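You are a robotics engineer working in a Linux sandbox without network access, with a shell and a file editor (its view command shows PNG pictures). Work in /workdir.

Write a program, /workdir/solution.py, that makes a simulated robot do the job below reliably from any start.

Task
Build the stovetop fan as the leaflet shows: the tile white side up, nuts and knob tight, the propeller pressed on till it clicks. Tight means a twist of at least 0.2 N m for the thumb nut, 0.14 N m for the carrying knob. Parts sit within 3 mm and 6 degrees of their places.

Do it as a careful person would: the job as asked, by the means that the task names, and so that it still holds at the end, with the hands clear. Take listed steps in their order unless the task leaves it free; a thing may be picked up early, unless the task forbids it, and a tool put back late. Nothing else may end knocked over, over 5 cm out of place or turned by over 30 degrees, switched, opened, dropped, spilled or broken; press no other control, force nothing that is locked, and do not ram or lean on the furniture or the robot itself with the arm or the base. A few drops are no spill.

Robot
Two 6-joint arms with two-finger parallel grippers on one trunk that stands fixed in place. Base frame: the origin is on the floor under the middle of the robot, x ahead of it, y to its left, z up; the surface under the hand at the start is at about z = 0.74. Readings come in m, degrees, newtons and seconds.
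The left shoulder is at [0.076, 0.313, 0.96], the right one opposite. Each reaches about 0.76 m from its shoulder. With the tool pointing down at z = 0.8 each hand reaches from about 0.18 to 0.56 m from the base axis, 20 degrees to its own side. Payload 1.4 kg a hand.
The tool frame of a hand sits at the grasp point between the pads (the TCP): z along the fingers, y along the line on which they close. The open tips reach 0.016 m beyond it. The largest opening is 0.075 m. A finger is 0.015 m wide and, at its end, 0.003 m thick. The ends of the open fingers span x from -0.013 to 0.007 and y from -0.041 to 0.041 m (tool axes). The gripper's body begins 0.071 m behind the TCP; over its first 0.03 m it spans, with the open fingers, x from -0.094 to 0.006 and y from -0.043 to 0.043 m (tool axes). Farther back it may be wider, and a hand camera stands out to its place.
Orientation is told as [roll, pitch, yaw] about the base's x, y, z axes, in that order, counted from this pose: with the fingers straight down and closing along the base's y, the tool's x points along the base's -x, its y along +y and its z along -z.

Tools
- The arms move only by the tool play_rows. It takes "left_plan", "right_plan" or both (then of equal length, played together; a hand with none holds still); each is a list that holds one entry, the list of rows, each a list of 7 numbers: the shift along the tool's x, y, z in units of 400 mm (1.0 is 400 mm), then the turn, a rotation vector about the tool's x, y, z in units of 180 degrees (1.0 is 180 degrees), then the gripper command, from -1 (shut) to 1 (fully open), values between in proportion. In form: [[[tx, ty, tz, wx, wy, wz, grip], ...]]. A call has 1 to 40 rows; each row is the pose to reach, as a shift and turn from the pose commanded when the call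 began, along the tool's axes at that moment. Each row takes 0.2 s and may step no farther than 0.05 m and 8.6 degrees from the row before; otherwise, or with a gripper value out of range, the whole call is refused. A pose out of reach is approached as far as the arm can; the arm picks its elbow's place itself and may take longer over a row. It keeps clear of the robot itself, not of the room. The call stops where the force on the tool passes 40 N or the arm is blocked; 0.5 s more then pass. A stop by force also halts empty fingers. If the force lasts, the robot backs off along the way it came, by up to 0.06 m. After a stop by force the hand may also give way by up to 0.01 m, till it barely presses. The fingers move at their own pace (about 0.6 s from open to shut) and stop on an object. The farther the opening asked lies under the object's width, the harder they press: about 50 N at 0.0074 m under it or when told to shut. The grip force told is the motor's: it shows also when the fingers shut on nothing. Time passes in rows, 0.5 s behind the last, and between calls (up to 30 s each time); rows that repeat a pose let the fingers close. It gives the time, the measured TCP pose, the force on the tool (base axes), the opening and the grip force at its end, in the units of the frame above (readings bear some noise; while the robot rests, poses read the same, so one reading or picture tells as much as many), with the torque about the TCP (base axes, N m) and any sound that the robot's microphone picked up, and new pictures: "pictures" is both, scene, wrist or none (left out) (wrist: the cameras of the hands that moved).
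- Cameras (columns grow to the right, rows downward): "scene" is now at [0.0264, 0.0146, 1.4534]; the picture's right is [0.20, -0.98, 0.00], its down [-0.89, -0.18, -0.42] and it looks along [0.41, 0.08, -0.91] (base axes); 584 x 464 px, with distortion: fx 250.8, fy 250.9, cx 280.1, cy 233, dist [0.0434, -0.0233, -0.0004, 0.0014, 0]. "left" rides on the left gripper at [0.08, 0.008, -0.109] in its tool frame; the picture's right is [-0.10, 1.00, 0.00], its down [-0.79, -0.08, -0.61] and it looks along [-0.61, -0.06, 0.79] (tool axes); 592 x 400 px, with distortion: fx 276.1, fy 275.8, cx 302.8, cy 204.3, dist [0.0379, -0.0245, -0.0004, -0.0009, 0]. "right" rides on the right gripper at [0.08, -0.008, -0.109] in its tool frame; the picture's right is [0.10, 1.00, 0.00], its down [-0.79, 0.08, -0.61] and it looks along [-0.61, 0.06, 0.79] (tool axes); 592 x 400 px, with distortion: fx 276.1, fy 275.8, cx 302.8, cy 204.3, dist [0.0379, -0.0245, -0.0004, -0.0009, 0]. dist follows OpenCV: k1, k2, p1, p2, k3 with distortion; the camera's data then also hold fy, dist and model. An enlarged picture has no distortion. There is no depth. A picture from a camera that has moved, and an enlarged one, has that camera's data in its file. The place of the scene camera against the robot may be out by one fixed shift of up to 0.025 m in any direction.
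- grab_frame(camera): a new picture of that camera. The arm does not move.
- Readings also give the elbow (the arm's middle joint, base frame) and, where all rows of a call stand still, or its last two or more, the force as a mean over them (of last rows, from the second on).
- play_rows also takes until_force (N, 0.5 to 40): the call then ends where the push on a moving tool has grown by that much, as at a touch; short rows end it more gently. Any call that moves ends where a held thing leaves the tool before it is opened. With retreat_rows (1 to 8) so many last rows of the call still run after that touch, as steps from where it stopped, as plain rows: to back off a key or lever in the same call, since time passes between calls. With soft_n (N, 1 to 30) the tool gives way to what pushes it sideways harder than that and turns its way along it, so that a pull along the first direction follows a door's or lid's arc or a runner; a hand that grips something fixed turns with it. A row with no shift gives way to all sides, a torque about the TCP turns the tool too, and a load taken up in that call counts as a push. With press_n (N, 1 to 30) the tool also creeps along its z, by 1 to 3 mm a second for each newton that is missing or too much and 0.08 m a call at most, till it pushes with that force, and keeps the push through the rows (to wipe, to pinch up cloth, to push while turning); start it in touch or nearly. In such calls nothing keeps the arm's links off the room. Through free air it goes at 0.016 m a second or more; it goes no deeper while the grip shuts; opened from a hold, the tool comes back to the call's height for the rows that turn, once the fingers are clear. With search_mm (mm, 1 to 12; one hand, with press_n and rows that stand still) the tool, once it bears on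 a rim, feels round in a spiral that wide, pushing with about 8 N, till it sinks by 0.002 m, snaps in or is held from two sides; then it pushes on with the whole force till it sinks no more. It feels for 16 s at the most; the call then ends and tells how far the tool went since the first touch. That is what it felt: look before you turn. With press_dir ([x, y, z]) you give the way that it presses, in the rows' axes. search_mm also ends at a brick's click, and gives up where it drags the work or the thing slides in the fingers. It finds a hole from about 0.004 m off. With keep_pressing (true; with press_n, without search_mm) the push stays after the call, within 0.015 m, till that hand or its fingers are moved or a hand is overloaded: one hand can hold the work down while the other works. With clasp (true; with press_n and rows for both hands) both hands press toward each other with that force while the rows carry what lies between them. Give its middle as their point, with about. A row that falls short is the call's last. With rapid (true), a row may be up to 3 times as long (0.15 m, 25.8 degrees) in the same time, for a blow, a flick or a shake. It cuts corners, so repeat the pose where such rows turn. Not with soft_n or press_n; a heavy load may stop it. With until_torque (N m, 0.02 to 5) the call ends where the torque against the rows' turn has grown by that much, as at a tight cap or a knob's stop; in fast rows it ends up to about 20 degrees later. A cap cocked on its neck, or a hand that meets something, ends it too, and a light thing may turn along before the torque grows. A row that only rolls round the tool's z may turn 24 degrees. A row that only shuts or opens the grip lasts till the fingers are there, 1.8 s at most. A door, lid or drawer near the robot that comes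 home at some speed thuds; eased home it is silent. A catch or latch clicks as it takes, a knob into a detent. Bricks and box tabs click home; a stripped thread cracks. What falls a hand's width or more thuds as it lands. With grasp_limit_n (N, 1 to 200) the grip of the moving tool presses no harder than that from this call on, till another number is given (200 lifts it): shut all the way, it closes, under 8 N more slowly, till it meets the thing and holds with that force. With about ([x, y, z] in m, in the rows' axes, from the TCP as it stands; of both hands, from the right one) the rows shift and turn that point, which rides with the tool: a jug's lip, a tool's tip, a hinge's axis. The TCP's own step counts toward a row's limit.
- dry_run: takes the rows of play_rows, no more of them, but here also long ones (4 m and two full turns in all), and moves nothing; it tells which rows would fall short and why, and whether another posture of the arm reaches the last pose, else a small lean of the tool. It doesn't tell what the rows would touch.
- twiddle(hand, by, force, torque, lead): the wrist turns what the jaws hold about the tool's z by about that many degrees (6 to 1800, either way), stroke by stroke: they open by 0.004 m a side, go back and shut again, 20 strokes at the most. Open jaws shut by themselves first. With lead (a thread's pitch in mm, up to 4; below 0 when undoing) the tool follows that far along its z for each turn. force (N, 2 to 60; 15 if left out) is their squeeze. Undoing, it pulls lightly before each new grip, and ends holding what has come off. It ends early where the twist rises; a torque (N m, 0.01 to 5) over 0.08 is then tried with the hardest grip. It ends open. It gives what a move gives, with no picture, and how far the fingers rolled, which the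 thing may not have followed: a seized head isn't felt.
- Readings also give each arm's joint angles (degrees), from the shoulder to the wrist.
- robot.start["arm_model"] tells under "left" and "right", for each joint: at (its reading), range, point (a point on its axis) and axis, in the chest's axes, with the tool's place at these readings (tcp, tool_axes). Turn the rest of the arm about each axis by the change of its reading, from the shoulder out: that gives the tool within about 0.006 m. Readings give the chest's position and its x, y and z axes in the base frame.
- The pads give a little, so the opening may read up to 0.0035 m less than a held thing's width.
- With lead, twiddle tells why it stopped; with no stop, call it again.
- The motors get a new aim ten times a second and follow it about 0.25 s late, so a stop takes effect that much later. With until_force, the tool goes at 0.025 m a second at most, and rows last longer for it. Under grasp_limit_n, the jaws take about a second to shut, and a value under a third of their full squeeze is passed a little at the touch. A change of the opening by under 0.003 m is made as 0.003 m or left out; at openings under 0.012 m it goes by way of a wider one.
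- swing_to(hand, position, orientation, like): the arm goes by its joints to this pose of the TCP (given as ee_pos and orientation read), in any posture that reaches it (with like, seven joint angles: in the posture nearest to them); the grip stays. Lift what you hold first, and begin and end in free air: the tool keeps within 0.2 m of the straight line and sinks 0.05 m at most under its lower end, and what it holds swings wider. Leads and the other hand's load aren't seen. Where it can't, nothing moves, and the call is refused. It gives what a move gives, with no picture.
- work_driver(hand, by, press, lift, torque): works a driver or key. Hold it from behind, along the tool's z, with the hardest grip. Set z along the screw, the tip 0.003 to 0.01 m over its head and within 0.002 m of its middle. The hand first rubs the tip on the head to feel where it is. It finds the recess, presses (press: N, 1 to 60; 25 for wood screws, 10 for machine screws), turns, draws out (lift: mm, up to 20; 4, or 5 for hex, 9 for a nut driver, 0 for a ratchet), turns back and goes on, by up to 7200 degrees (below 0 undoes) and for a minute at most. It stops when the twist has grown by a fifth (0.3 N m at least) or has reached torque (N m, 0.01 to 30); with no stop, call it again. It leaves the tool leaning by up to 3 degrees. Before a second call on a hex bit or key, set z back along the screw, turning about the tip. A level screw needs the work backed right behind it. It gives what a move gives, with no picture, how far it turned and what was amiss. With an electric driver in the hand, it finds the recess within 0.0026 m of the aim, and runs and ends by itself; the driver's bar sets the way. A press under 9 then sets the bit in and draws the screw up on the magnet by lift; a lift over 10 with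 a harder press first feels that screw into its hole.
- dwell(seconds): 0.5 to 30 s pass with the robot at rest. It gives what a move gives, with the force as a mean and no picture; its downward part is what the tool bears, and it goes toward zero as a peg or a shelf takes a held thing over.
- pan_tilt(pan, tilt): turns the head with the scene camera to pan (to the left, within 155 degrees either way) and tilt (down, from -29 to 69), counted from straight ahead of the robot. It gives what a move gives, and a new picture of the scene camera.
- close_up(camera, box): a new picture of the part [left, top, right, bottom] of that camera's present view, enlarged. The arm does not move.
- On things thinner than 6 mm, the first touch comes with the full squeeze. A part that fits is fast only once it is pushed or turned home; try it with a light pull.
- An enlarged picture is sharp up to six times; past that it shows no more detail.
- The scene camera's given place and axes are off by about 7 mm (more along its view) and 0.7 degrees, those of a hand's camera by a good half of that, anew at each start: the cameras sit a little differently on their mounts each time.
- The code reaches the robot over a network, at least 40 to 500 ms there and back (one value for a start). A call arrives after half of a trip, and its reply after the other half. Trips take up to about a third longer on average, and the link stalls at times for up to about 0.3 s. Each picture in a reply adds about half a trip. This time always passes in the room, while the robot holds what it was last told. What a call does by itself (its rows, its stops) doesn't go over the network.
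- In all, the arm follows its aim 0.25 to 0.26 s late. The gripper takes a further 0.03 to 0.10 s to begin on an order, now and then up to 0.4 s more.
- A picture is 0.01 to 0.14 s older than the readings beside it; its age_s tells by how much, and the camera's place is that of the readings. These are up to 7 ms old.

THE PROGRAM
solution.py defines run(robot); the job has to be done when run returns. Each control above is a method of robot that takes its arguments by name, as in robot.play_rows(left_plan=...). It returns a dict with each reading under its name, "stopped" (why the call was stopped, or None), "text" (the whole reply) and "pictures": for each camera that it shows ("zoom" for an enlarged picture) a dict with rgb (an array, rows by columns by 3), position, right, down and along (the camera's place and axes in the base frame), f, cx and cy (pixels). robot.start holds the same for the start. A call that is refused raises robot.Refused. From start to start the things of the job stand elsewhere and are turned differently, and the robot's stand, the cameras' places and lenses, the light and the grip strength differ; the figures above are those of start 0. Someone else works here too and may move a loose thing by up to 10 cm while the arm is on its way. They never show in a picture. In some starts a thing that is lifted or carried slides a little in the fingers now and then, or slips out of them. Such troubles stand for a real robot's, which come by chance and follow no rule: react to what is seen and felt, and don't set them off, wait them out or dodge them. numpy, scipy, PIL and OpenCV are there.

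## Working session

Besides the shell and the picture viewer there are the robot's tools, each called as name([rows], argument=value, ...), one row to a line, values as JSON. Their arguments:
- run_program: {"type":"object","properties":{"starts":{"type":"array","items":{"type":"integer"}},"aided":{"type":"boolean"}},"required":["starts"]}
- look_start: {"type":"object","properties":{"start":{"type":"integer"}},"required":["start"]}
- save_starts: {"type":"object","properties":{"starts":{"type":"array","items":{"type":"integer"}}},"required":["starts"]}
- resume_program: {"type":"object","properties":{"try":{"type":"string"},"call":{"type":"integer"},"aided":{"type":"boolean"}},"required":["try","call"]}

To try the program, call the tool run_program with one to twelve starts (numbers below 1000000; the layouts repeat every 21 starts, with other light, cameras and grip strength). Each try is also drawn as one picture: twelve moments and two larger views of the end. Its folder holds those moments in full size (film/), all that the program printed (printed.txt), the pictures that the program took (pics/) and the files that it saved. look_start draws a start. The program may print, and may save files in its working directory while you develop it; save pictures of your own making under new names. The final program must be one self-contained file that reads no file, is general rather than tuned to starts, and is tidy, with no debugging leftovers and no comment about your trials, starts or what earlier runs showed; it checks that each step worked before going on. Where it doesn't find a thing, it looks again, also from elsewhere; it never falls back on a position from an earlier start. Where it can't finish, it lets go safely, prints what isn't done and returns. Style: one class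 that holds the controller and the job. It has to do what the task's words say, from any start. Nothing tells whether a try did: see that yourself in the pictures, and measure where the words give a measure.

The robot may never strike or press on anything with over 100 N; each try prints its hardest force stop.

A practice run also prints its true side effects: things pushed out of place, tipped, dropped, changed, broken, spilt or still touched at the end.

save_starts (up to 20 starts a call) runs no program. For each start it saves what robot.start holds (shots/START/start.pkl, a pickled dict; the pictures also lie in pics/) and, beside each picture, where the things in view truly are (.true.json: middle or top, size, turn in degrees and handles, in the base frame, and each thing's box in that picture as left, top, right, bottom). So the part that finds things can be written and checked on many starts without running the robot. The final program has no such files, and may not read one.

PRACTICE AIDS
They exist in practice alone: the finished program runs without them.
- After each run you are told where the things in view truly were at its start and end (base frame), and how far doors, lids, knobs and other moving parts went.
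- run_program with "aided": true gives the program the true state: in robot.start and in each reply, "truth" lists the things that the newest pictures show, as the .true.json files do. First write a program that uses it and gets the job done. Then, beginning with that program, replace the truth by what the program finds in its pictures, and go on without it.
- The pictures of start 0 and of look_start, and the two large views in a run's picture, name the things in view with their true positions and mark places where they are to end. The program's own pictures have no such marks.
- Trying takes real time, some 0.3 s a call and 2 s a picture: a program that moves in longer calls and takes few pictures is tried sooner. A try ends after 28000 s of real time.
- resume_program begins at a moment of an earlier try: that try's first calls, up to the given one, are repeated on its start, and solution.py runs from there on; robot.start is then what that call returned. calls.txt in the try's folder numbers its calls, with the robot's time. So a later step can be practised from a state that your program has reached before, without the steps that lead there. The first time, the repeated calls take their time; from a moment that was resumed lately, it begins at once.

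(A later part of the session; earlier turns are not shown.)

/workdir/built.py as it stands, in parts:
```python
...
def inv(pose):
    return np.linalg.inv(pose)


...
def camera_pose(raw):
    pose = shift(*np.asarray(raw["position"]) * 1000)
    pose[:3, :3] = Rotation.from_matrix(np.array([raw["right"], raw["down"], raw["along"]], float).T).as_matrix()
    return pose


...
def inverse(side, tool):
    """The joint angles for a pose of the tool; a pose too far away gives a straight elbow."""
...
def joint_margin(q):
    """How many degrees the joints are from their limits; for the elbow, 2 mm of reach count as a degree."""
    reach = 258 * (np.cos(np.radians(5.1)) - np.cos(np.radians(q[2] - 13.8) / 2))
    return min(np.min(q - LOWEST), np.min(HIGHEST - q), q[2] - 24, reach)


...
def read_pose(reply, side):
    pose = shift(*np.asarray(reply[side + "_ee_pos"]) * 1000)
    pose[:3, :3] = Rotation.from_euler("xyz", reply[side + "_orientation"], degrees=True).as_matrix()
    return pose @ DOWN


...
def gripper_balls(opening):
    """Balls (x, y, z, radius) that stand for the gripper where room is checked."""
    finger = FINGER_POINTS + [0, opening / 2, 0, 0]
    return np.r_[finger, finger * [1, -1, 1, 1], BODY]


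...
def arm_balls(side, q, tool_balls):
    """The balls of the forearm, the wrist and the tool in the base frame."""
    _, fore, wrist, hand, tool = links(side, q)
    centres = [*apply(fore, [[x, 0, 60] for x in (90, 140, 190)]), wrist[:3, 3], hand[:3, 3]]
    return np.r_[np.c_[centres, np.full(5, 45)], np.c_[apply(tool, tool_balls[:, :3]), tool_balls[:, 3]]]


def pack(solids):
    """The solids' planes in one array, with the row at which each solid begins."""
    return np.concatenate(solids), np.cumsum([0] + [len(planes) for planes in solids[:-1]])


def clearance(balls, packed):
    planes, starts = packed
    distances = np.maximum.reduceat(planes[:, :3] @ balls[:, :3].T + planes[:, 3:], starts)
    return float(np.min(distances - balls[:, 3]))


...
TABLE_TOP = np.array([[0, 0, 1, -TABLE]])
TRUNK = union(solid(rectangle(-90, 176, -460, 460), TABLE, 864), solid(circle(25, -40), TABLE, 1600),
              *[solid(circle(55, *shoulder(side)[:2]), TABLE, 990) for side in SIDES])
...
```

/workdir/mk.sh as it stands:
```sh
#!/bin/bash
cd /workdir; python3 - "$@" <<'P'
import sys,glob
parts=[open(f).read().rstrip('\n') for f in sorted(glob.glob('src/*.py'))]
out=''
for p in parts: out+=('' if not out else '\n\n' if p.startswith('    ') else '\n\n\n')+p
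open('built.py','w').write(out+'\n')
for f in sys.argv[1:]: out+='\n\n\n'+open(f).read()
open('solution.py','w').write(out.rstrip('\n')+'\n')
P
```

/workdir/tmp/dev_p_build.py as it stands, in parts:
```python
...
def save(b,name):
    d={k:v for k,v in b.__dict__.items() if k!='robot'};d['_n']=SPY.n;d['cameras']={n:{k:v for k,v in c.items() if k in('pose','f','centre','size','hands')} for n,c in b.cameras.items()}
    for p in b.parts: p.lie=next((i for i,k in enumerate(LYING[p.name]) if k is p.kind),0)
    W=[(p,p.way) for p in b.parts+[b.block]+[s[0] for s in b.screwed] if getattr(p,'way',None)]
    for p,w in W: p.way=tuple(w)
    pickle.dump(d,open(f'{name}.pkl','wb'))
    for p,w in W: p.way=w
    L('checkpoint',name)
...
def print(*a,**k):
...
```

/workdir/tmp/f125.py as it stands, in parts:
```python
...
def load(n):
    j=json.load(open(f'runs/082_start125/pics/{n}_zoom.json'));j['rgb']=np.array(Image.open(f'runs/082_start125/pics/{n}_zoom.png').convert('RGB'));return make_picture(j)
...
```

```bash
cd /workdir; python3 - <<'P'
import glob,json
from PIL import Image, ImageDraw
d='runs/082_start123'
C=[l.split() for l in open(d+'/calls.txt') if l.split() and l.split()[0].isdigit()]
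print(' '.join(f'{c[0]}:{float(c[1]):.0f}:{c[3][0]}' for c in C[105:160]))
print(' '.join(f'{c[0]}:{float(c[1]):.0f}:{c[3][0]}' for c in C[1270:1310]))
fs=sorted(glob.glob(d+'/pics/*.png'),key=lambda f:int(f.split('/')[-1].split('_')[0]))
fs=[f for f in fs if 112<=int(f.split('/')[-1].split('_')[0])<=165][:20]
im=Image.new('RGB',(5*280,4*190))
for i,f in enumerate(fs):
    a=Image.open(f).convert('RGB');a.thumbnail((280,190));ImageDraw.Draw(a).text((2,2),f.split('/')[-1][:-4],fill='yellow');im.paste(a,(i%5*280,i//5*190))
im.save('tmp/a.png')
P
sed -n 1,250p src/m_handling.py
```

```text
106:222:p 107:222:c 108:224:p 109:225:c 110:228:p 111:228:c 112:231:p 113:232:c 114:234:p 115:236:p 116:237:p 117:238:p 118:241:p 119:241:c 120:247:p 121:248:p 122:257:p 123:257:c 124:260:p 125:260:c 126:263:p 127:264:c 128:266:p 129:266:c 130:270:p 131:272:p 132:273:p 133:276:p 134:277:p 135:278:p 136:281:p 137:290:p 138:292:s 139:293:p 140:294:c 141:296:p 142:299:p 143:300:p 144:301:p 145:304:p 146:304:c 147:313:p 148:313:c 149:314:c 150:314:c 151:315:c 152:316:c 153:317:c 154:317:c 155:318:c 156:319:c 157:321:c 158:324:c 159:326:c 160:327:c
1271:2678:c 1272:2679:c 1273:2681:p 1274:2688:p 1275:2689:p 1276:2690:p 1277:2694:p 1278:2694:c 1279:2695:c 1280:2698:p 1281:2707:p 1282:2708:c 1283:2710:p 1284:2711:c 1285:2713:p 1286:2714:c 1287:2716:p 1288:2716:c 1289:2718:p 1290:2718:c 1291:2721:p 1292:2722:c 1293:2731:p 1294:2734:p 1295:2742:p 1296:2742:c 1297:2743:c 1298:2745:c 1299:2746:c 1300:2749:c 1301:2750:c 1302:2750:c 1303:2751:c 1304:2752:c 1305:2755:p 1306:2756:c 1307:2756:c 1308:2757:c 1309:2758:c 1310:2759:c
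    # ------------------------------------------------------------ picking up and putting down

    def resting(self, part):
        """The pose of a loose part, level and, unless it lies on the fan, on the table."""
        x, y, _ = apply(inv(self.foot.pose), part.pose[:3, 3])
        on_fan = self.foot.fitted and part is not self.foot and abs(x) < 75 and -87 < y < 50
        return upright(part.pose, max(part.pose[2, 3], TABLE + 8) if on_fan else TABLE)

    def efforts(self, part, pose, ways, spare, opening, obstacles=None):
        """Yields those ways to grip the part that have room at this pose, and how awkward they are."""
        on_fan = [self.foot] if pose[2, 3] > TABLE + 4 else []
        obstacles, balls = obstacles or self.obstacles([part, *on_fan], 7), np.r_[gripper_balls(opening), SIGHT]
        close = [(part.shape, pose), *[(fan.shape, fan.pose) for fan in on_fan]]
        near = pack([planes @ inv(place) for shape, place in close for planes in shape["solids"]])
        for way in ways:
            arm, hold = self.arms[way.side], pose @ grasp(part.kind, way)
            q = self.joints(arm, hold)
            if joint_margin(q) <= spare:
                continue
            over = self.joints(arm, backed(hold) if on_fan else shift(z=15) @ backed(hold))
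            margin = min(joint_margin(q), joint_margin(over) + 3)
            if margin > spare:
                placed, raised = (arm_balls(arm.side, angles + arm.offsets, balls) for angles in (q, over))
                if clearance(np.r_[placed, raised], obstacles) > 1.5 and clearance(placed[:-len(SIGHT)], near) > 1.5:
                    yield way, abs(way.tilt) + 2 * max(0, 20 - margin) + abs(q[5]) / 8 + abs(q[4] - 90) / 8

    def usable(self, part, pose, ways, spare=4, choice=25, opening=None, obstacles=None):
        """Those ways to grip the part that have room at this pose, the easiest first. The more
        setbacks a step has had, the more the order is left to chance."""
        rated = {way: effort + self.random.uniform(0, 5 * self.setbacks)
                 for way, effort in self.efforts(part, pose, ways, spare, opening or part.kind.opening, obstacles)}
        return [way for way in sorted(rated, key=rated.get) if rated[way] < min(rated.values()) + choice]

    def grips(self, part, obstacles=None):
        """The few easiest ways in which each hand can grip the part where it stands."""
        pose = self.resting(part)
        return [way for side in SIDES
                for way in self.usable(part, pose, self.ways(part, TILTS, [side]), obstacles=obstacles)[:4]]

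    def ways(self, part, tilts=TILTS, sides=SIDES):
        return [Way(side, azimuth, tilt) for side in sides for azimuth in part.kind.azimuths for tilt in tilts]

    def in_site(self, part, pose):
        """Whether the part would be in the way of the fan or of the hand in front of it, or be boxed in by the fan."""
        x, y, _ = apply(inv(SITE) @ pose, part.shape["point"][::8]).T
        if np.any((np.abs(x) < 100) & (y > -230) & (y < 95)):
            return True
        return np.hypot(x, y).min() < 200 and not any(self.efforts(
            part, pose, self.ways(part, (20, 35, 0)), 8, part.kind.opening, self.obstacles(self.parts, 7, FAN_ROOM)))

    def is_vacant(self, part, pose, keep_clear):
        """Whether the part can stand at this pose, clear of the other parts, some points and the building site."""
        points = apply(pose, part.shape["point"][::8])[:, :2]
        others = [apply(other.pose, other.shape["point"][::8]) for other in self.parts
                  if other is not part and other.pose is not None and other.hand is None]
        return (all(cdist(points, other[:, :2]).min() > 35 for other in [*others, *keep_clear])
                and (part is self.foot or not self.in_site(part, pose)))

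    def plan_hop(self, part, ways, wanted=None, keep_clear=()):
        """One of the ways to grip the part, and a place to put it from which it can be gripped as
        wanted, or at least more easily than now."""
        @functools.cache
        def worth(x, y, yaw):
            pose = standing(x, y, yaw)
            if not self.is_vacant(part, pose, keep_clear):
                return 0
            return 2 if wanted is None or any(self.efforts(part, pose, wanted, 14, part.kind.opening)) else 1

        spots = sorted(SPOTS, key=lambda spot: np.linalg.norm(spot - part.pose[:2, 3]))
        best = (-np.inf, None, None)
        for spot, way in itertools.product(spots, ways):
            outward = heading(spot - shoulder(way.side)[:2]) - way.azimuth
            for swing in (0, -20, 20, -40, 40, -60, 60, -70, 70, -85, 85):
                pose = standing(*spot, outward + swing)
                merit = worth(*spot, (outward + swing) * bool(part.kind.period))
                score = self.random.random() * 30 - np.linalg.norm(spot - [400, 0]) / 5 + abs(swing) / 4
                if (merit == 2 or merit and score > best[0]) and self.usable(part, pose, [way], 8):
                    if merit == 2:
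                        return way, pose
                    best = (score, way, pose)
        if best[1] is None:
            raise Setback(f"there is no place to put the {part.name}")
        return best[1:]

    def hop(self, part, wanted=None, keep_clear=()):
        """Moves a part on the table toward where it can be gripped as wanted."""
        ways = self.grips(part)
        if ways:
            way, pose = self.plan_hop(part, ways, wanted, keep_clear)
            self.pick(part, way)
            self.put(part, pose)
        elif keep_clear:
            raise Setback(f"no hand can take the {part.name}")
        else:
            self.make_reachable(part)

    def make_reachable(self, part):
        """For a part that no hand can grip: moves aside what is in the way, or draws the part nearer."""
        others = [other for other in self.parts if other is not part and not other.fitted and other.pose is not None]
        pose, choices = self.resting(part), []
        holds = [(self.arms[way.side], pose @ grasp(part.kind, way))
                 for way in self.grips(part, self.obstacles([part, *others], 7))]
        courses = [(arm, [hold, shift(z=15) @ backed(hold)], np.r_[gripper_balls(part.kind.opening), SIGHT])
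                   for arm, hold in holds]
        for arm, tools, balls in courses or self.drags(part):
            swept = np.concatenate([arm_balls(arm.side, inverse(arm.side, tool), balls) for tool in tools])
            blockers = [other for other in others
                        if clearance(swept, pack(moved(other.shape, other.pose)["solids"])) < 10]
            choices.append((sum(other.kind.size for other in blockers), blockers, swept, arm, tools))
        if not choices:
            raise Setback(f"no hand can reach the {part.name}")
        _, blockers, swept, arm, tools = min(choices, key=lambda choice: choice[0])
        if blockers:
            self.hop(blockers[0], None, [swept[swept[:, 2] - swept[:, 3] < TABLE + 110]])
        else:
            self.draw_nearer(part, arm, tools)

    def drags(self, part):
        """Yields the ways to draw the part nearer, with the shut fingers sloping over its far edge: the
        arm, the poses of its tool, and the balls of all that moves."""
        pose, points = self.resting(part), part.shape["point"]
        crown = apply(pose, points[np.abs(points[:, 2] - part.kind.top) < 5])
        middle = apply(pose, [*part.kind.grip[:2], part.kind.top])
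        for tilt, arm, swing, roll in itertools.product((52, 58, 64, 70), self.arms.values(), (0, -20, 20), (90, -90)):
            frame = standing(*middle[:2], heading(middle - shoulder(arm.side)) + swing, middle[2])
            edge = max(apply(inv(frame), crown), key=lambda point: (abs(point[1]) < 8, point @ [1, 0, 1.4]))
            tool = frame @ shift(edge[0] + 8, 0, edge[2] - 1.5) @ pointing(0, tilt) @ turn(Z, roll) @ shift(z=-TIP[2])
            tools = [shift(*-frame[:3, 0] * distance) @ tool for distance in (0, 35, 70)]
            clear = clearance(arm_balls(arm.side, inverse(arm.side, tool), BODY), pack([TABLE_TOP])) > 2
            if clear and all(joint_margin(self.joints(arm, tool)) > 2 for tool in tools):
                yield arm, tools, np.r_[gripper_balls(0), part_balls(part.shape, inv(tool) @ pose)]

    def draw_nearer(self, part, arm, tools):
        """Presses the shut fingers lightly on the far edge of the part and draws it along the table."""
        believed, way = part.pose[:3, 3], (tools[-1] - tools[0])[:3, 3]
        self.park(self.other(arm))
        self.grip(arm, 0)
        for move, up, reach in ((self.travel, 40, 22), (self.slide, 12, 6)):
            move(arm, shift(*part.pose[:3, 3] - believed + up * Z) @ tools[0])
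            self.approach(part, arm, reach)
        tool = shift(*part.pose[:3, 3] - believed) @ tools[0]
        self.slide(arm, tool, .2, False)
        self.bear(arm, -3.5 * Z, [0, 0, TIP[2]])
        self.slide(arm, tool, .2, False)
        self.slide(arm, shift(*way) @ tool, .15, False)
        self.ease(arm)
        self.slide(arm, shift(z=40) @ self.tool(arm))
        part.pose = shift(*way) @ part.pose
        self.approach(part, arm, 25)

    def tip_over(self, part):
        """Takes a fallen part with the tool sloping one way, and puts it down with the tool sloping the
        other way. Where the slopes fall short of a quarter turn, it comes down a little cocked."""
        way = self.fetch(part, tipping_ways(part.kind))
        change = turn(Z, way.azimuth + 180 * (way.tilt < 0)) @ part.kind.rest @ inv(part.kind.onto.rest)
        part.in_hand, part.hold = part.in_hand @ change, inv(change) @ part.hold
        self.lay(part, part.kind.onto, part.pose)
        tilt = steepest(part.kind, way.tilt - min(90, angle_between(change[:3, 2], Z)) * np.sign(way.tilt))
        part.way = Way(way.side, round(heading(part.hold[:3, 1]) - 90), tilt)
        place = self.plan_hop(part, [part.way], tipping_ways(part.kind) if part.kind.onto else None)[1]
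        pose = place @ grasp(part.kind, part.way) @ part.in_hand
        self.put(part, shift(z=TABLE - apply(pose, part.shape["point"])[:, 2].min()) @ pose)

    def make_ready(self, part):
        """Finds a part that is lost, and sets it upright if it has fallen over."""
        if part.pose is None:
            self.search(part)
        if part.name in self.fallen and len(LYING[part.name]) > 1:
            self.examine(part)
        while part.kind.onto:
            self.tip_over(part)
        if part is self.block:
            self.find_front(part)

    def fetch(self, part, wanted):
        """Gets the part into a hand in one of the wanted ways, with regrips on the table as needed."""
        for _ in range(7):
            ways = self.usable(part, self.resting(part), wanted, 8)
            if ways:
                self.pick(part, ways[0])
                return ways[0]
            self.hop(part, wanted)
        raise Setback(f"the {part.name} does not come to lie as needed")

    def pick(self, part, way):
        arm, kind = self.arms[way.side], part.kind
        hold, self.handled = grasp(kind, way), part.name
        self.park(self.other(arm))
        self.grip(arm, kind.opening)
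        self.travel(arm, shift(z=15) @ backed(part.pose @ hold))
        self.approach(part, arm, 22)
        self.slide(arm, backed(upright(part.pose) @ hold))
        self.approach(part, arm, 6)
        self.slide(arm, upright(part.pose) @ hold, free=False)
        for attempt in range(8):
            if not self.sight(part, arm.side, 3):
                raise Setback(f"the {part.name} is not between the fingers")
            goal = upright(part.pose) @ hold
            miss = (apply(goal, kind.pad) - apply(self.tool(arm), kind.pad)) * [1, 1, 2]
            if np.linalg.norm(miss) < 1.8 + attempt / 5 + kind.size / 100:
                break
            self.nudge(arm, goal, kind.pad, np.diag([1, 1, 2, .7, .7, .7]), False)
        self.grip(arm, 0)
        part.in_hand, part.hold = centred(inv(self.tool(arm)) @ upright(part.pose), hold), hold
        part.hand, part.way, part.width, part.clarity, part.fitted, arm.load = arm, way, arm.width, .8, False, part
        arm.bare_sag, arm.moves = arm.sag, np.full(6, 0 if kind.size > 50 else 2)
        self.inspect(arm, doubt=4)
        self.slide(arm, shift(z=40) @ self.tool(arm) @ shift(z=-10))
        self.inspect(arm, doubt=4)

    def inspect(self, arm, picture=None, strict=True, doubt=.5):
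        """Checks that the hand holds its part, and finds how it sits between the fingers. It is taken
        to have slid by no more than the doubt, unless a pose farther off fits much better."""
        part = arm.load
        if arm.width < 3 or strict and not part.kind.width - 5 < arm.width < part.kind.widest + 2.5:
            raise Setback(f"the fingers do not hold the {part.name}")
        picture = picture or self.zoom(arm.side, apply(self.tool(arm) @ part.in_hand, part.shape["point"]), 6)
        pad = self.tool(arm) @ shift(*part.kind.pad)
        pose, expected = self.tool(arm) @ part.in_hand, self.tool(arm) @ centred(part.in_hand, part.hold)

        def known(slid):
            return [picture], leeway([slid, .4, slid, .7, min(4, 2 * slid), 1], inv(pose) @ pad), self.blockers([part])

        found, quality = fit_pose(part.shape, pose, *known(doubt), .55 + doubt / 8, expected)
        if quality < part.clarity - .1:
            guesses = [pad @ turn(Y, angle) @ inv(pad) @ pose for angle in range(-20, 21, 5)]
            other, merit = max(fit_pose(part.shape, pose, *known(4), 3, expected),
                               search_pose(part.shape, guesses, *known(4)), key=lambda fit: fit[1])
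            if merit > quality + .1:
                found, quality = other, merit
        if quality >= SEEN - .07:
            part.in_hand, part.clarity = inv(self.tool(arm)) @ found, quality
        elif strict:
            raise Setback(f"the {part.name} does not show between the fingers")

    def put(self, part, pose):
        """Stands the held part on the table."""
        arm = part.hand
        self.travel(arm, shift(z=30) @ pose @ inv(part.in_hand))
        self.inspect(arm, strict=False)
        self.slide(arm, shift(z=6) @ pose @ inv(part.in_hand))
        self.slide(arm, shift(z=-4) @ pose @ inv(part.in_hand), .1, False)
        self.release(arm, part.kind.opening)
        part.pose, part.fitted = upright(part.pose, TABLE), False
        self.withdraw(arm)
        self.approach(part, arm, 10)

    def release(self, arm, opening):
        part = arm.load
        part.pose, part.hand, part.fitted, arm.load = self.tool(arm) @ part.in_hand, None, True, None
```

View /workdir/tmp/a.png

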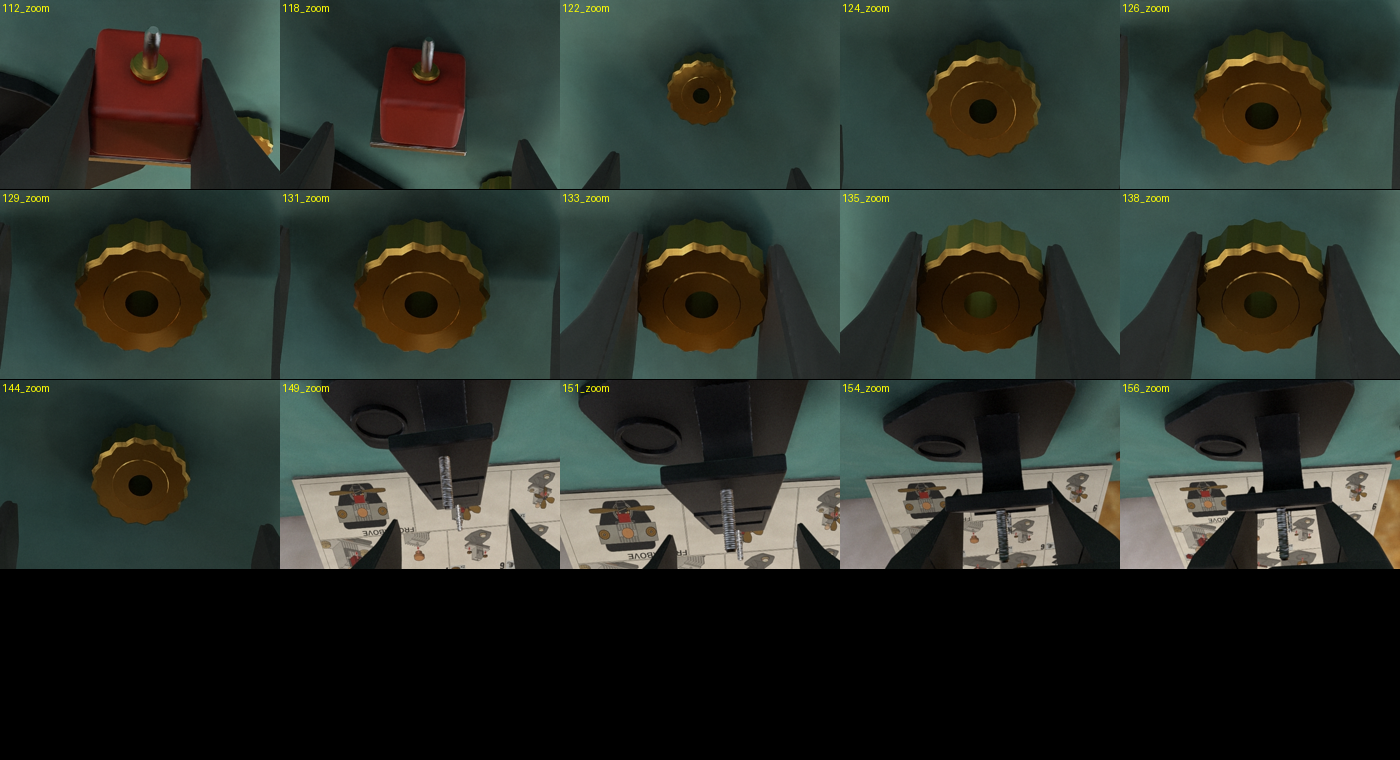

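```bash
cd /workdir; python3 - <<'P'
import glob,json,sys
from built import *
import pickle
np.set_printoptions(precision=1,suppress=True)
for d,lo,hi in (('runs/082_start123',145,180),):
    fs=sorted(glob.glob(d+'/pics/*.json'),key=lambda f:int(f.split('/')[-1].split('_')[0]))
    st=pickle.load(open('shots/0/start.pkl','rb'));M=inv(read_pose(st,'left'))@camera_pose(st['pictures']['left'])
    for f in fs:
        n=int(f.split('/')[-1].split('_')[0])
        if lo<=n<=hi:
            j=json.load(open(f))
            if j['position'][2]>1.3: continue
            T=camera_pose(j)@inv(M);q=inverse('left',T);b=arm_balls('left',q,gripper_balls(75))
            print(n,'tcp',T[:3,3],'cam',np.array(j['position'])*1000,'q',q,'margin %.1f'%joint_margin(q),'table %.0f'%clearance(b,pack([TABLE_TOP])),'trunk %.0f'%clearance(b,pack(TRUNK['solids'])))
P
sed -n 1,78p src/e_arms.py
```

```text
149 tcp [583.5 -28.1 870.3] cam [447.3 -35.9 874.4] q [ 38.4  55.3  59.8  21.5 122.2  33.4] margin 19.5 table 110 trunk 179
151 tcp [589.3 -26.9 856.1] cam [453.2 -37.5 857.9] q [ 38.2  56.9  60.7  18.2 123.   34. ] margin 20.3 table 93 trunk 183
154 tcp [605.2 -26.3 822.1] cam [469.1 -36.1 824. ] q [ 37.   62.9  57.1  15.1 122.   32.8] margin 17.1 table 60 trunk 163
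156 tcp [605.3 -25.7 821.8] cam [469.2 -35.7 823.7] q [ 37.   63.   57.1  15.1 122.   32.8] margin 17.2 table 59 trunk 164
169 tcp [376.3   7.  836.9] cam [366.2 142.8 846.5] q [ 33.   23.1 122.1  -3.4  54.9 -37.7] margin 47.9 table 80 trunk 127
175 tcp [377.1  18.3 847.5] cam [367.3 154.3 853.8] q [ 31.1  20.4 124.   -3.2  53.1 -39.3] margin 46.0 table 89 trunk 132
# ---------------------------------------------------------------- the arms

SIDES = {"left": 1, "right": -1}
LOWEST = np.array([-145, -85, 5, -84, 6, -112])
HIGHEST = np.array([170, 115, 170, 84, 174, 112])
SCATTER = np.array([.09, .3, .13, .13, .09, .1])    # how far from the intended angle each joint stops
LEVEL_SCATTER = np.array([.17, .3, .15, .5, .3, .25])    # and how far with the tool level
STIFFNESS = np.radians([80, 80, 80, 10, 10, 10])    # N m for each degree that a joint is short of its command
BENT = 45    # with a straighter elbow than this, the arm follows badly
DOWN = turn(Y, 180)
OPEN = 75.0


def shoulder(side):
    return np.array([60, 300 * SIDES[side], 960.0])


def links(side, q):
    """The poses of upper arm, forearm, wrist, hand and tool at these joint angles."""
    sign = SIDES[side]
    upper = shift(*shoulder(side)) @ turn(Z, -sign * q[0]) @ shift(20) @ turn(Y, q[1])
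    fore = upper @ shift(z=264) @ turn(Y, q[2] - 90)
    wrist = fore @ shift(245, 0, 60) @ turn(Y, q[3])
    hand = wrist @ shift(74) @ turn(Z, sign * (q[4] - 90))
    return upper, fore, wrist, hand, hand @ turn(X, -sign * q[5]) @ turn(Y, 90) @ shift(44, 0, 166.3)


def forward(side, q):
    return links(side, q)[-1]


def inverse(side, tool):
    """The joint angles for a pose of the tool; a pose too far away gives a straight elbow."""
    sign = SIDES[side]
    hand = apply(tool, [-44, 0, -166.3]) - shoulder(side)
    axes = turn(Z, -heading(hand)) @ tool
    pitch = heading([axes[0, 2], -axes[2, 2]])
    swing = np.degrees(np.arcsin(np.clip(axes[1, 2], -1, 1)))
    roll = heading((turn(Z, -swing) @ turn(Y, -pitch) @ axes)[1:3, 1])
    out = np.hypot(*hand[:2]) - 20 - 74 * np.cos(np.radians(pitch))
    up = hand[2] + 74 * np.sin(np.radians(pitch))
    upper, fore = 264, np.hypot(245, 60)
    bend = np.arccos(np.clip((out ** 2 + up ** 2 - upper ** 2 - fore ** 2) / (2 * upper * fore), -1, 1))
    lean = heading([up, out]) - heading([upper + fore * np.cos(bend), fore * np.sin(bend)])
    elbow = np.degrees(bend) + heading([245, 60])
    return np.array([-sign * heading(hand), lean, elbow, pitch - lean - elbow + 90, 90 + sign * swing, -sign * roll])


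def joint_margin(q):
    """How many degrees the joints are from their limits; for the elbow, 2 mm of reach count as a degree."""
    reach = 258 * (np.cos(np.radians(5.1)) - np.cos(np.radians(q[2] - 13.8) / 2))
    return min(np.min(q - LOWEST), np.min(HIGHEST - q), q[2] - 24, reach)


def play(q):
    """How far each joint trails its command, by friction; the wrist's grows with the weight on it."""
    return np.array([.43, 1.45, .9, .72 + .65 * abs(np.sin(np.radians(q[1:4].sum()))), .78, .82])


def within_limits(q):
    return np.clip(q, np.maximum(LOWEST, [-180, -180, 18, -180, 0, -180]), HIGHEST)


def pointing(azimuth, tilt, lean=0.0):
    """A tool that points down, tilted toward the azimuth, with its camera on the other side."""
    return turn(Z, azimuth) @ turn(Y, -tilt) @ turn(X, lean) @ DOWN


def read_pose(reply, side):
    pose = shift(*np.asarray(reply[side + "_ee_pos"]) * 1000)
    pose[:3, :3] = Rotation.from_euler("xyz", reply[side + "_orientation"], degrees=True).as_matrix()
    return pose @ DOWN


def jacobian(side, q, point):
    """How a point of the tool shifts and turns along the tool's axes for a degree of each joint."""
    back = inv(forward(side, q) @ shift(*point))
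    return np.array([to_twist(back @ forward(side, q + step / 10) @ shift(*point)) * 10 for step in np.eye(6)]).T
```

```bash
cd /workdir; ./mk.sh; cmp solution.py built.py && python3 -c "import solution" && cp solution.py final_v11.py && rm -rf src_v11 && cp -r src src_v11
```

```text
(no output)
```

run_program(starts=[125,131,132,133,134,135,136,137,138,139,140], aided=false)

```text
start 125: the program ran to its end; ended at 2352 s after 1419 calls; force stops 0; side effects: none; picture: runs/083_start125/film.png
truly, at the start (base frame, m): fan foot middle [0.566, 0.007, 0.791], turned -158.0 degrees; round thermometer middle [0.385, -0.064, 0.747], turned 10.0 degrees; thermo tile middle [0.329, 0.027, 0.745], turned 147.0 degrees; finned block middle [0.64, 0.249, 0.79], turned 134.0 degrees; fan motor middle [0.475, -0.16, 0.755], turned -65.0 degrees; insulating spacer middle [0.375, 0.193, 0.745], turned -164.0 degrees; insulating spacer middle [0.524, 0.341, 0.745], turned -89.0 degrees; thumb nut middle [0.693, -0.06, 0.747], turned 108.0 degrees; thumb nut middle [0.46, -0.264, 0.747], turned 73.0 degrees; carrying knob middle [0.39, 0.131, 0.754], turned -87.0 degrees; propeller middle [0.658, -0.275, 0.755], turned -113.0 degrees
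truly, at the end (base frame, m): fan foot middle [0.351, 0.016, 0.791], turned -43.0 degrees; round thermometer middle [0.324, -0.014, 0.755], turned -49.0 degrees; thermo tile middle [0.362, 0.03, 0.819], turned 47.0 degrees; finned block middle [0.361, 0.026, 0.874], turned -42.0 degrees; fan motor middle [0.331, -0.006, 0.878], turned -42.0 degrees; insulating spacer middle [0.408, -0.011, 0.819], turned 87.0 degrees; insulating spacer middle [0.319, 0.071, 0.819], turned -98.0 degrees; thumb nut middle [0.407, -0.011, 0.838], turned 179.0 degrees; thumb nut middle [0.319, 0.07, 0.838], turned 33.0 degrees; carrying knob middle [0.363, 0.029, 0.93], turned -105.0 degrees; propeller middle [0.315, -0.024, 0.877], turned -35.0 degrees
setback: the motor is not where it was
the fan is built

start 131: the program ran to its end; ended at 2526 s after 1362 calls; force stops 0; side effects: none; picture: runs/083_start131/film.png
truly, at the start (base frame, m): fan foot middle [0.544, -0.114, 0.791], turned -98.0 degrees; round thermometer middle [0.675, -0.061, 0.747], turned -18.0 degrees; thermo tile middle [0.55, 0.313, 0.745], turned 97.0 degrees; finned block middle [0.736, 0.172, 0.79], turned -101.0 degrees; fan motor middle [0.513, -0.245, 0.755], turned -71.0 degrees; insulating spacer middle [0.465, 0.054, 0.745], turned 142.0 degrees; insulating spacer middle [0.393, 0.096, 0.745], turned -37.0 degrees; thumb nut middle [0.394, -0.095, 0.747], turned -74.0 degrees; thumb nut middle [0.696, -0.179, 0.747], turned -12.0 degrees; carrying knob middle [0.482, 0.348, 0.754], turned 44.0 degrees; propeller middle [0.536, -0.502, 0.755], turned 27.0 degrees
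truly, at the end (base frame, m): fan foot middle [0.335, 0.009, 0.791], turned -44.0 degrees; round thermometer middle [0.308, -0.02, 0.755], turned 29.0 degrees; thermo tile middle [0.348, 0.022, 0.819], turned 46.0 degrees; finned block middle [0.346, 0.019, 0.874], turned -44.0 degrees; fan motor middle [0.315, -0.013, 0.878], turned -44.0 degrees; insulating spacer middle [0.391, -0.019, 0.819], turned 151.0 degrees; insulating spacer middle [0.305, 0.063, 0.819], turned -46.0 degrees; thumb nut middle [0.305, 0.064, 0.838], turned -130.0 degrees; thumb nut middle [0.391, -0.02, 0.838], turned 85.0 degrees; carrying knob middle [0.348, 0.022, 0.93], turned 3.0 degrees; propeller middle [0.298, -0.03, 0.877], turned -45.0 degrees
the fan is built

start 132: the program ran to its end; ended at 2629 s after 1511 calls; force stops 0; side effects: none; picture: runs/083_start132/film.png
truly, at the start (base frame, m): fan foot middle [0.365, -0.003, 0.791], turned 159.0 degrees; round thermometer middle [0.517, 0.303, 0.747], turned 62.0 degrees; thermo tile middle [0.617, 0.026, 0.745], turned -136.0 degrees; finned block middle [0.695, 0.317, 0.79], turned 33.0 degrees; fan motor middle [0.463, -0.164, 0.755], turned -72.0 degrees; insulating spacer middle [0.64, 0.451, 0.745], turned -147.0 degrees; insulating spacer middle [0.328, 0.401, 0.745], turned 71.0 degrees; thumb nut middle [0.611, 0.159, 0.747], turned 111.0 degrees; thumb nut middle [0.32, -0.134, 0.747], turned 79.0 degrees; carrying knob middle [0.448, 0.252, 0.754], turned -140.0 degrees; propeller middle [0.625, -0.155, 0.755], turned -146.0 degrees
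truly, at the end (base frame, m): fan foot middle [0.335, 0.0, 0.791], turned -46.0 degrees; round thermometer middle [0.307, -0.028, 0.755], turned 103.0 degrees; thermo tile middle [0.348, 0.013, 0.819], turned -136.0 degrees; finned block middle [0.346, 0.01, 0.874], turned -46.0 degrees; fan motor middle [0.315, -0.022, 0.878], turned -46.0 degrees; insulating spacer middle [0.307, 0.056, 0.819], turned -102.0 degrees; insulating spacer middle [0.39, -0.03, 0.819], turned -84.0 degrees; thumb nut middle [0.39, -0.031, 0.838], turned 110.0 degrees; thumb nut middle [0.307, 0.056, 0.838], turned -25.0 degrees; carrying knob middle [0.349, 0.012, 0.93], turned -168.0 degrees; propeller middle [0.298, -0.038, 0.877], turned -47.0 degrees
the fan is built

start 133: the program ran to its end; ended at 2616 s after 1451 calls; force stops 0; side effects: none; picture: runs/083_start133/film.png
truly, at the start (base frame, m): fan foot middle [0.452, 0.104, 0.791], turned 143.0 degrees; round thermometer middle [0.401, 0.456, 0.747], turned -134.0 degrees; thermo tile middle [0.301, 0.206, 0.745], turned 177.0 degrees; finned block middle [0.645, 0.198, 0.79], turned -134.0 degrees; fan motor middle [0.477, -0.047, 0.755], turned -91.0 degrees; insulating spacer middle [0.333, 0.455, 0.745], turned 70.0 degrees; insulating spacer middle [0.395, 0.237, 0.745], turned -168.0 degrees; thumb nut middle [0.661, 0.011, 0.747], turned 174.0 degrees; thumb nut middle [0.414, -0.036, 0.747], turned -51.0 degrees; carrying knob middle [0.558, 0.383, 0.754], turned 30.0 degrees; propeller middle [0.562, -0.187, 0.755], turned -77.0 degrees
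truly, at the end (base frame, m): fan foot middle [0.327, 0.011, 0.791], turned -44.0 degrees; round thermometer middle [0.299, -0.018, 0.755], turned -122.0 degrees; thermo tile middle [0.339, 0.023, 0.819], turned 136.0 degrees; finned block middle [0.338, 0.021, 0.874], turned -44.0 degrees; fan motor middle [0.307, -0.011, 0.878], turned -44.0 degrees; insulating spacer middle [0.296, 0.066, 0.819], turned 3.0 degrees; insulating spacer middle [0.382, -0.018, 0.819], turned 71.0 degrees; thumb nut middle [0.383, -0.018, 0.838], turned -149.0 degrees; thumb nut middle [0.297, 0.066, 0.838], turned 82.0 degrees; carrying knob middle [0.34, 0.023, 0.93], turned -16.0 degrees; propeller middle [0.29, -0.028, 0.877], turned -37.0 degrees
setback: the right arm was stopped: stopped in row 7 (right hand): the held thing left the tool; the commanded pose is now the measured one
setback: the left arm was stopped: stopped in row 19 (left hand): the held thing left the tool; the commanded pose is now the measured one
the fan is built

start 134: the program ran to its end; ended at 2858 s after 1362 calls; force stops 0; side effects: none; picture: runs/083_start134/film.png
truly, at the start (base frame, m): fan foot middle [0.461, 0.035, 0.791], turned -168.0 degrees; round thermometer middle [0.45, 0.301, 0.747], turned 53.0 degrees; thermo tile middle [0.619, -0.054, 0.745], turned -114.0 degrees; finned block middle [0.741, 0.372, 0.79], turned -10.0 degrees; fan motor middle [0.458, -0.14, 0.755], turned -108.0 degrees; insulating spacer middle [0.474, 0.208, 0.745], turned -70.0 degrees; insulating spacer middle [0.596, 0.293, 0.745], turned 28.0 degrees; thumb nut middle [0.548, -0.119, 0.747], turned 11.0 degrees; thumb nut middle [0.323, -0.047, 0.747], turned -25.0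 degrees; carrying knob middle [0.545, 0.391, 0.754], turned 33.0 degrees; propeller middle [0.578, -0.266, 0.755], turned 1.0 degrees
truly, at the end (base frame, m): fan foot middle [0.322, -0.005, 0.791], turned -45.0 degrees; round thermometer middle [0.294, -0.033, 0.755], turned 51.0 degrees; thermo tile middle [0.335, 0.008, 0.819], turned -135.0 degrees; finned block middle [0.334, 0.005, 0.874], turned -45.0 degrees; fan motor middle [0.302, -0.026, 0.878], turned -45.0 degrees; insulating spacer middle [0.377, -0.035, 0.819], turned -12.0 degrees; insulating spacer middle [0.293, 0.05, 0.819], turned -22.0 degrees; thumb nut middle [0.378, -0.035, 0.838], turned 84.0 degrees; thumb nut middle [0.293, 0.051, 0.838], turned -165.0 degrees; carrying knob middle [0.336, 0.008, 0.93], turned -26.0 degrees; propeller middle [0.285, -0.043, 0.877], turned -46.0 degrees
the fan is built

start 135: the program ran to its end; ended at 2615 s after 1514 calls; force stops 0; side effects: none; picture: runs/083_start135/film.png
truly, at the start (base frame, m): fan foot middle [0.523, -0.111, 0.791], turned 174.0 degrees; round thermometer middle [0.268, 0.156, 0.747], turned 48.0 degrees; thermo tile middle [0.448, 0.078, 0.745], turned 49.0 degrees; finned block middle [0.499, 0.37, 0.79], turned -145.0 degrees; fan motor middle [0.41, -0.233, 0.755], turned -77.0 degrees; insulating spacer middle [0.409, -0.013, 0.745], turned 26.0 degrees; insulating spacer middle [0.445, 0.162, 0.745], turned -119.0 degrees; thumb nut middle [0.604, -0.277, 0.747], turned 68.0 degrees; thumb nut middle [0.454, -0.399, 0.747], turned 133.0 degrees; carrying knob middle [0.607, 0.121, 0.754], turned 156.0 degrees; propeller middle [0.571, -0.43, 0.755], turned -89.0 degrees
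truly, at the end (base frame, m): fan foot middle [0.33, -0.007, 0.791], turned -46.0 degrees; round thermometer middle [0.302, -0.035, 0.755], turned 40.0 degrees; thermo tile middle [0.343, 0.006, 0.819], turned 45.0 degrees; finned block middle [0.341, 0.003, 0.874], turned -45.0 degrees; fan motor middle [0.309, -0.028, 0.878], turned -45.0 degrees; insulating spacer middle [0.384, -0.038, 0.819], turned -46.0 degrees; insulating spacer middle [0.3, 0.049, 0.819], turned -140.0 degrees; thumb nut middle [0.301, 0.049, 0.838], turned 40.0 degrees; thumb nut middle [0.385, -0.037, 0.838], turned -115.0 degrees; carrying knob middle [0.344, 0.005, 0.93], turned 127.0 degrees; propeller middle [0.292, -0.045, 0.877], turned -42.0 degrees
setback: the tile does not sit in its place
the fan is built

start 136: the program ran to its end; ended at 3059 s after 1549 calls; force stops 0; side effects: none; picture: runs/083_start136/film.png
truly, at the start (base frame, m): fan foot middle [0.446, 0.04, 0.791], turned 3.0 degrees; round thermometer middle [0.492, 0.177, 0.747], turned -120.0 degrees; thermo tile middle [0.3, 0.21, 0.745], turned -31.0 degrees; finned block middle [0.719, 0.175, 0.79], turned -95.0 degrees; fan motor middle [0.498, -0.084, 0.755], turned -78.0 degrees; insulating spacer middle [0.676, 0.303, 0.745], turned 16.0 degrees; insulating spacer middle [0.664, 0.041, 0.745], turned -154.0 degrees; thumb nut middle [0.493, -0.147, 0.747], turned -80.0 degrees; thumb nut middle [0.401, -0.192, 0.747], turned -157.0 degrees; carrying knob middle [0.6, 0.312, 0.754], turned -113.0 degrees; propeller middle [0.648, -0.099, 0.755], turned -10.0 degrees
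truly, at the end (base frame, m): fan foot middle [0.321, -0.004, 0.791], turned -45.0 degrees; round thermometer middle [0.293, -0.032, 0.755], turned 149.0 degrees; thermo tile middle [0.333, 0.009, 0.819], turned -45.0 degrees; finned block middle [0.331, 0.007, 0.874], turned -45.0 degrees; fan motor middle [0.3, -0.025, 0.878], turned -45.0 degrees; insulating spacer middle [0.29, 0.051, 0.819], turned -43.0 degrees; insulating spacer middle [0.376, -0.033, 0.819], turned -166.0 degrees; thumb nut middle [0.376, -0.033, 0.838], turned -1.0 degrees; thumb nut middle [0.291, 0.051, 0.838], turned 157.0 degrees; carrying knob middle [0.334, 0.009, 0.93], turned -163.0 degrees; propeller middle [0.283, -0.042, 0.877], turned 135.0 degrees
setback: the spacer is not where it was
the fan is built

start 137: the program ran to its end; ended at 2427 s after 1450 calls; force stops 0; side effects: none; picture: runs/083_start137/film.png
truly, at the start (base frame, m): fan foot middle [0.507, 0.012, 0.791], turned -89.0 degrees; round thermometer middle [0.493, 0.429, 0.747], turned -147.0 degrees; thermo tile middle [0.548, 0.325, 0.745], turned -48.0 degrees; finned block middle [0.72, 0.335, 0.79], turned -17.0 degrees; fan motor middle [0.503, -0.143, 0.755], turned -55.0 degrees; insulating spacer middle [0.335, 0.093, 0.745], turned 11.0 degrees; insulating spacer middle [0.632, 0.154, 0.745], turned -109.0 degrees; thumb nut middle [0.366, -0.041, 0.747], turned -107.0 degrees; thumb nut middle [0.581, -0.125, 0.747], turned 22.0 degrees; carrying knob middle [0.437, 0.32, 0.754], turned -21.0 degrees; propeller middle [0.548, -0.376, 0.755], turned -149.0 degrees
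truly, at the end (base frame, m): fan foot middle [0.336, -0.005, 0.791], turned -46.0 degrees; round thermometer middle [0.308, -0.032, 0.755], turned -168.0 degrees; thermo tile middle [0.35, 0.009, 0.819], turned -136.0 degrees; finned block middle [0.347, 0.005, 0.874], turned -46.0 degrees; fan motor middle [0.315, -0.026, 0.878], turned -46.0 degrees; insulating spacer middle [0.391, -0.035, 0.819], turned 77.0 degrees; insulating spacer middle [0.307, 0.052, 0.819], turned -148.0 degrees; thumb nut middle [0.308, 0.051, 0.838], turned 144.0 degrees; thumb nut middle [0.391, -0.035, 0.838], turned 99.0 degrees; carrying knob middle [0.349, 0.008, 0.93], turned -72.0 degrees; propeller middle [0.298, -0.043, 0.877], turned 134.0 degrees
the fan is built

start 138: the program ran to its end; ended at 2479 s after 1469 calls; force stops 0; side effects: none; picture: runs/083_start138/film.png
truly, at the start (base frame, m): fan foot middle [0.562, 0.116, 0.791], turned 84.0 degrees; round thermometer middle [0.568, -0.069, 0.747], turned 101.0 degrees; thermo tile middle [0.444, 0.334, 0.745], turned 161.0 degrees; finned block middle [0.534, 0.302, 0.79], turned -79.0 degrees; fan motor middle [0.466, -0.032, 0.755], turned -64.0 degrees; insulating spacer middle [0.642, 0.437, 0.745], turned -53.0 degrees; insulating spacer middle [0.417, 0.047, 0.745], turned 29.0 degrees; thumb nut middle [0.39, -0.29, 0.747], turned 2.0 degrees; thumb nut middle [0.66, -0.119, 0.747], turned -58.0 degrees; carrying knob middle [0.573, 0.423, 0.754], turned -103.0 degrees; propeller middle [0.524, -0.252, 0.755], turned 163.0 degrees
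truly, at the end (base frame, m): fan foot middle [0.329, 0.0, 0.791], turned -46.0 degrees; round thermometer middle [0.301, -0.027, 0.755], turned 134.0 degrees; thermo tile middle [0.342, 0.013, 0.819], turned 134.0 degrees; finned block middle [0.34, 0.011, 0.874], turned -45.0 degrees; fan motor middle [0.308, -0.02, 0.878], turned -45.0 degrees; insulating spacer middle [0.3, 0.056, 0.819], turned -62.0 degrees; insulating spacer middle [0.384, -0.03, 0.819], turned -68.0 degrees; thumb nut middle [0.301, 0.056, 0.838], turned -32.0 degrees; thumb nut middle [0.384, -0.03, 0.838], turned -5.0 degrees; carrying knob middle [0.342, 0.014, 0.93], turned -166.0 degrees; propeller middle [0.291, -0.037, 0.877], turned -46.0 degrees
setback: the left arm was stopped: stopped in row 5 (left hand): the held thing left the tool; the commanded pose is now the measured one
setback: the propeller does not sit in its place
the fan is built

start 139: the program ran to its end; ended at 2259 s after 1382 calls; force stops 0; side effects: none; picture: runs/083_start139/film.png
truly, at the start (base frame, m): fan foot middle [0.372, -0.067, 0.791], turned 86.0 degrees; round thermometer middle [0.626, 0.093, 0.747], turned 111.0 degrees; thermo tile middle [0.491, 0.346, 0.745], turned 55.0 degrees; finned block middle [0.712, 0.339, 0.79], turned -179.0 degrees; fan motor middle [0.516, -0.147, 0.755], turned -99.0 degrees; insulating spacer middle [0.611, 0.018, 0.745], turned -23.0 degrees; insulating spacer middle [0.534, 0.084, 0.745], turned 42.0 degrees; thumb nut middle [0.358, -0.439, 0.747], turned 71.0 degrees; thumb nut middle [0.372, -0.264, 0.747], turned -118.0 degrees; carrying knob middle [0.678, -0.097, 0.754], turned 126.0 degrees; propeller middle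 [0.554, -0.27, 0.755], turned 4.0 degrees
truly, at the end (base frame, m): fan foot middle [0.334, 0.0, 0.791], turned -46.0 degrees; round thermometer middle [0.306, -0.028, 0.755], turned 85.0 degrees; thermo tile middle [0.347, 0.013, 0.819], turned 44.0 degrees; finned block middle [0.345, 0.01, 0.874], turned -45.0 degrees; fan motor middle [0.313, -0.022, 0.878], turned -45.0 degrees; insulating spacer middle [0.305, 0.056, 0.819], turned -43.0 degrees; insulating spacer middle [0.389, -0.03, 0.819], turned 25.0 degrees; thumb nut middle [0.389, -0.03, 0.838], turned -176.0 degrees; thumb nut middle [0.305, 0.056, 0.838], turned -152.0 degrees; carrying knob middle [0.347, 0.012, 0.93], turned -180.0 degrees; propeller middle [0.296, -0.039, 0.877], turned 134.0 degrees
the fan is built

start 140: the program ran to its end; ended at 4108 s after 2390 calls; force stops 0; side effects: none; picture: runs/083_start140/film.png
truly, at the start (base frame, m): fan foot middle [0.503, 0.031, 0.791], turned 105.0 degrees; round thermometer middle [0.485, -0.194, 0.747], turned 134.0 degrees; thermo tile middle [0.472, 0.169, 0.745], turned 41.0 degrees; finned block middle [0.652, 0.336, 0.79], turned 82.0 degrees; fan motor middle [0.491, -0.117, 0.755], turned -108.0 degrees; insulating spacer middle [0.285, 0.17, 0.745], turned 112.0 degrees; insulating spacer middle [0.397, 0.21, 0.745], turned -105.0 degrees; thumb nut middle [0.372, -0.277, 0.747], turned -66.0 degrees; thumb nut middle [0.388, -0.094, 0.747], turned 128.0 degrees; carrying knob middle [0.38, 0.287, 0.754], turned -158.0 degrees; propeller middle [0.631, -0.239, 0.755], turned -78.0 degrees
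truly, at the end (base frame, m): fan foot middle [0.331, 0.014, 0.791], turned -42.0 degrees; round thermometer middle [0.304, -0.015, 0.755], turned -180.0 degrees; thermo tile middle [0.342, 0.028, 0.819], turned 48.0 degrees; finned block middle [0.342, 0.025, 0.874], turned -41.0 degrees; fan motor middle [0.312, -0.009, 0.878], turned -41.0 degrees; insulating spacer middle [0.388, -0.013, 0.819], turned -53.0 degrees; insulating spacer middle [0.298, 0.069, 0.819], turned -126.0 degrees; thumb nut middle [0.388, -0.012, 0.838], turned 122.0 degrees; thumb nut middle [0.299, 0.068, 0.838], turned 80.0 degrees; carrying knob middle [0.344, 0.027, 0.93], turned 148.0 degrees; propeller middle [0.297, -0.027, 0.877], turned 146.0 degrees
setback: the right arm was stopped: stopped in row 11 (right hand): the held thing left the tool; the commanded pose is now the measured one
setback: the nut is not where it was
setback: the nut does not sit in its place
setback: the nut does not go in
setback: the right arm was stopped: stopped in row 38 (right hand): the held thing left the tool; the commanded pose is now the measured one
setback: the nut does not sit in its place
setback: the nut does not go in
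setback: the propeller does not sit in its place
setback: the propeller does not sit in its place
the fan is built
```

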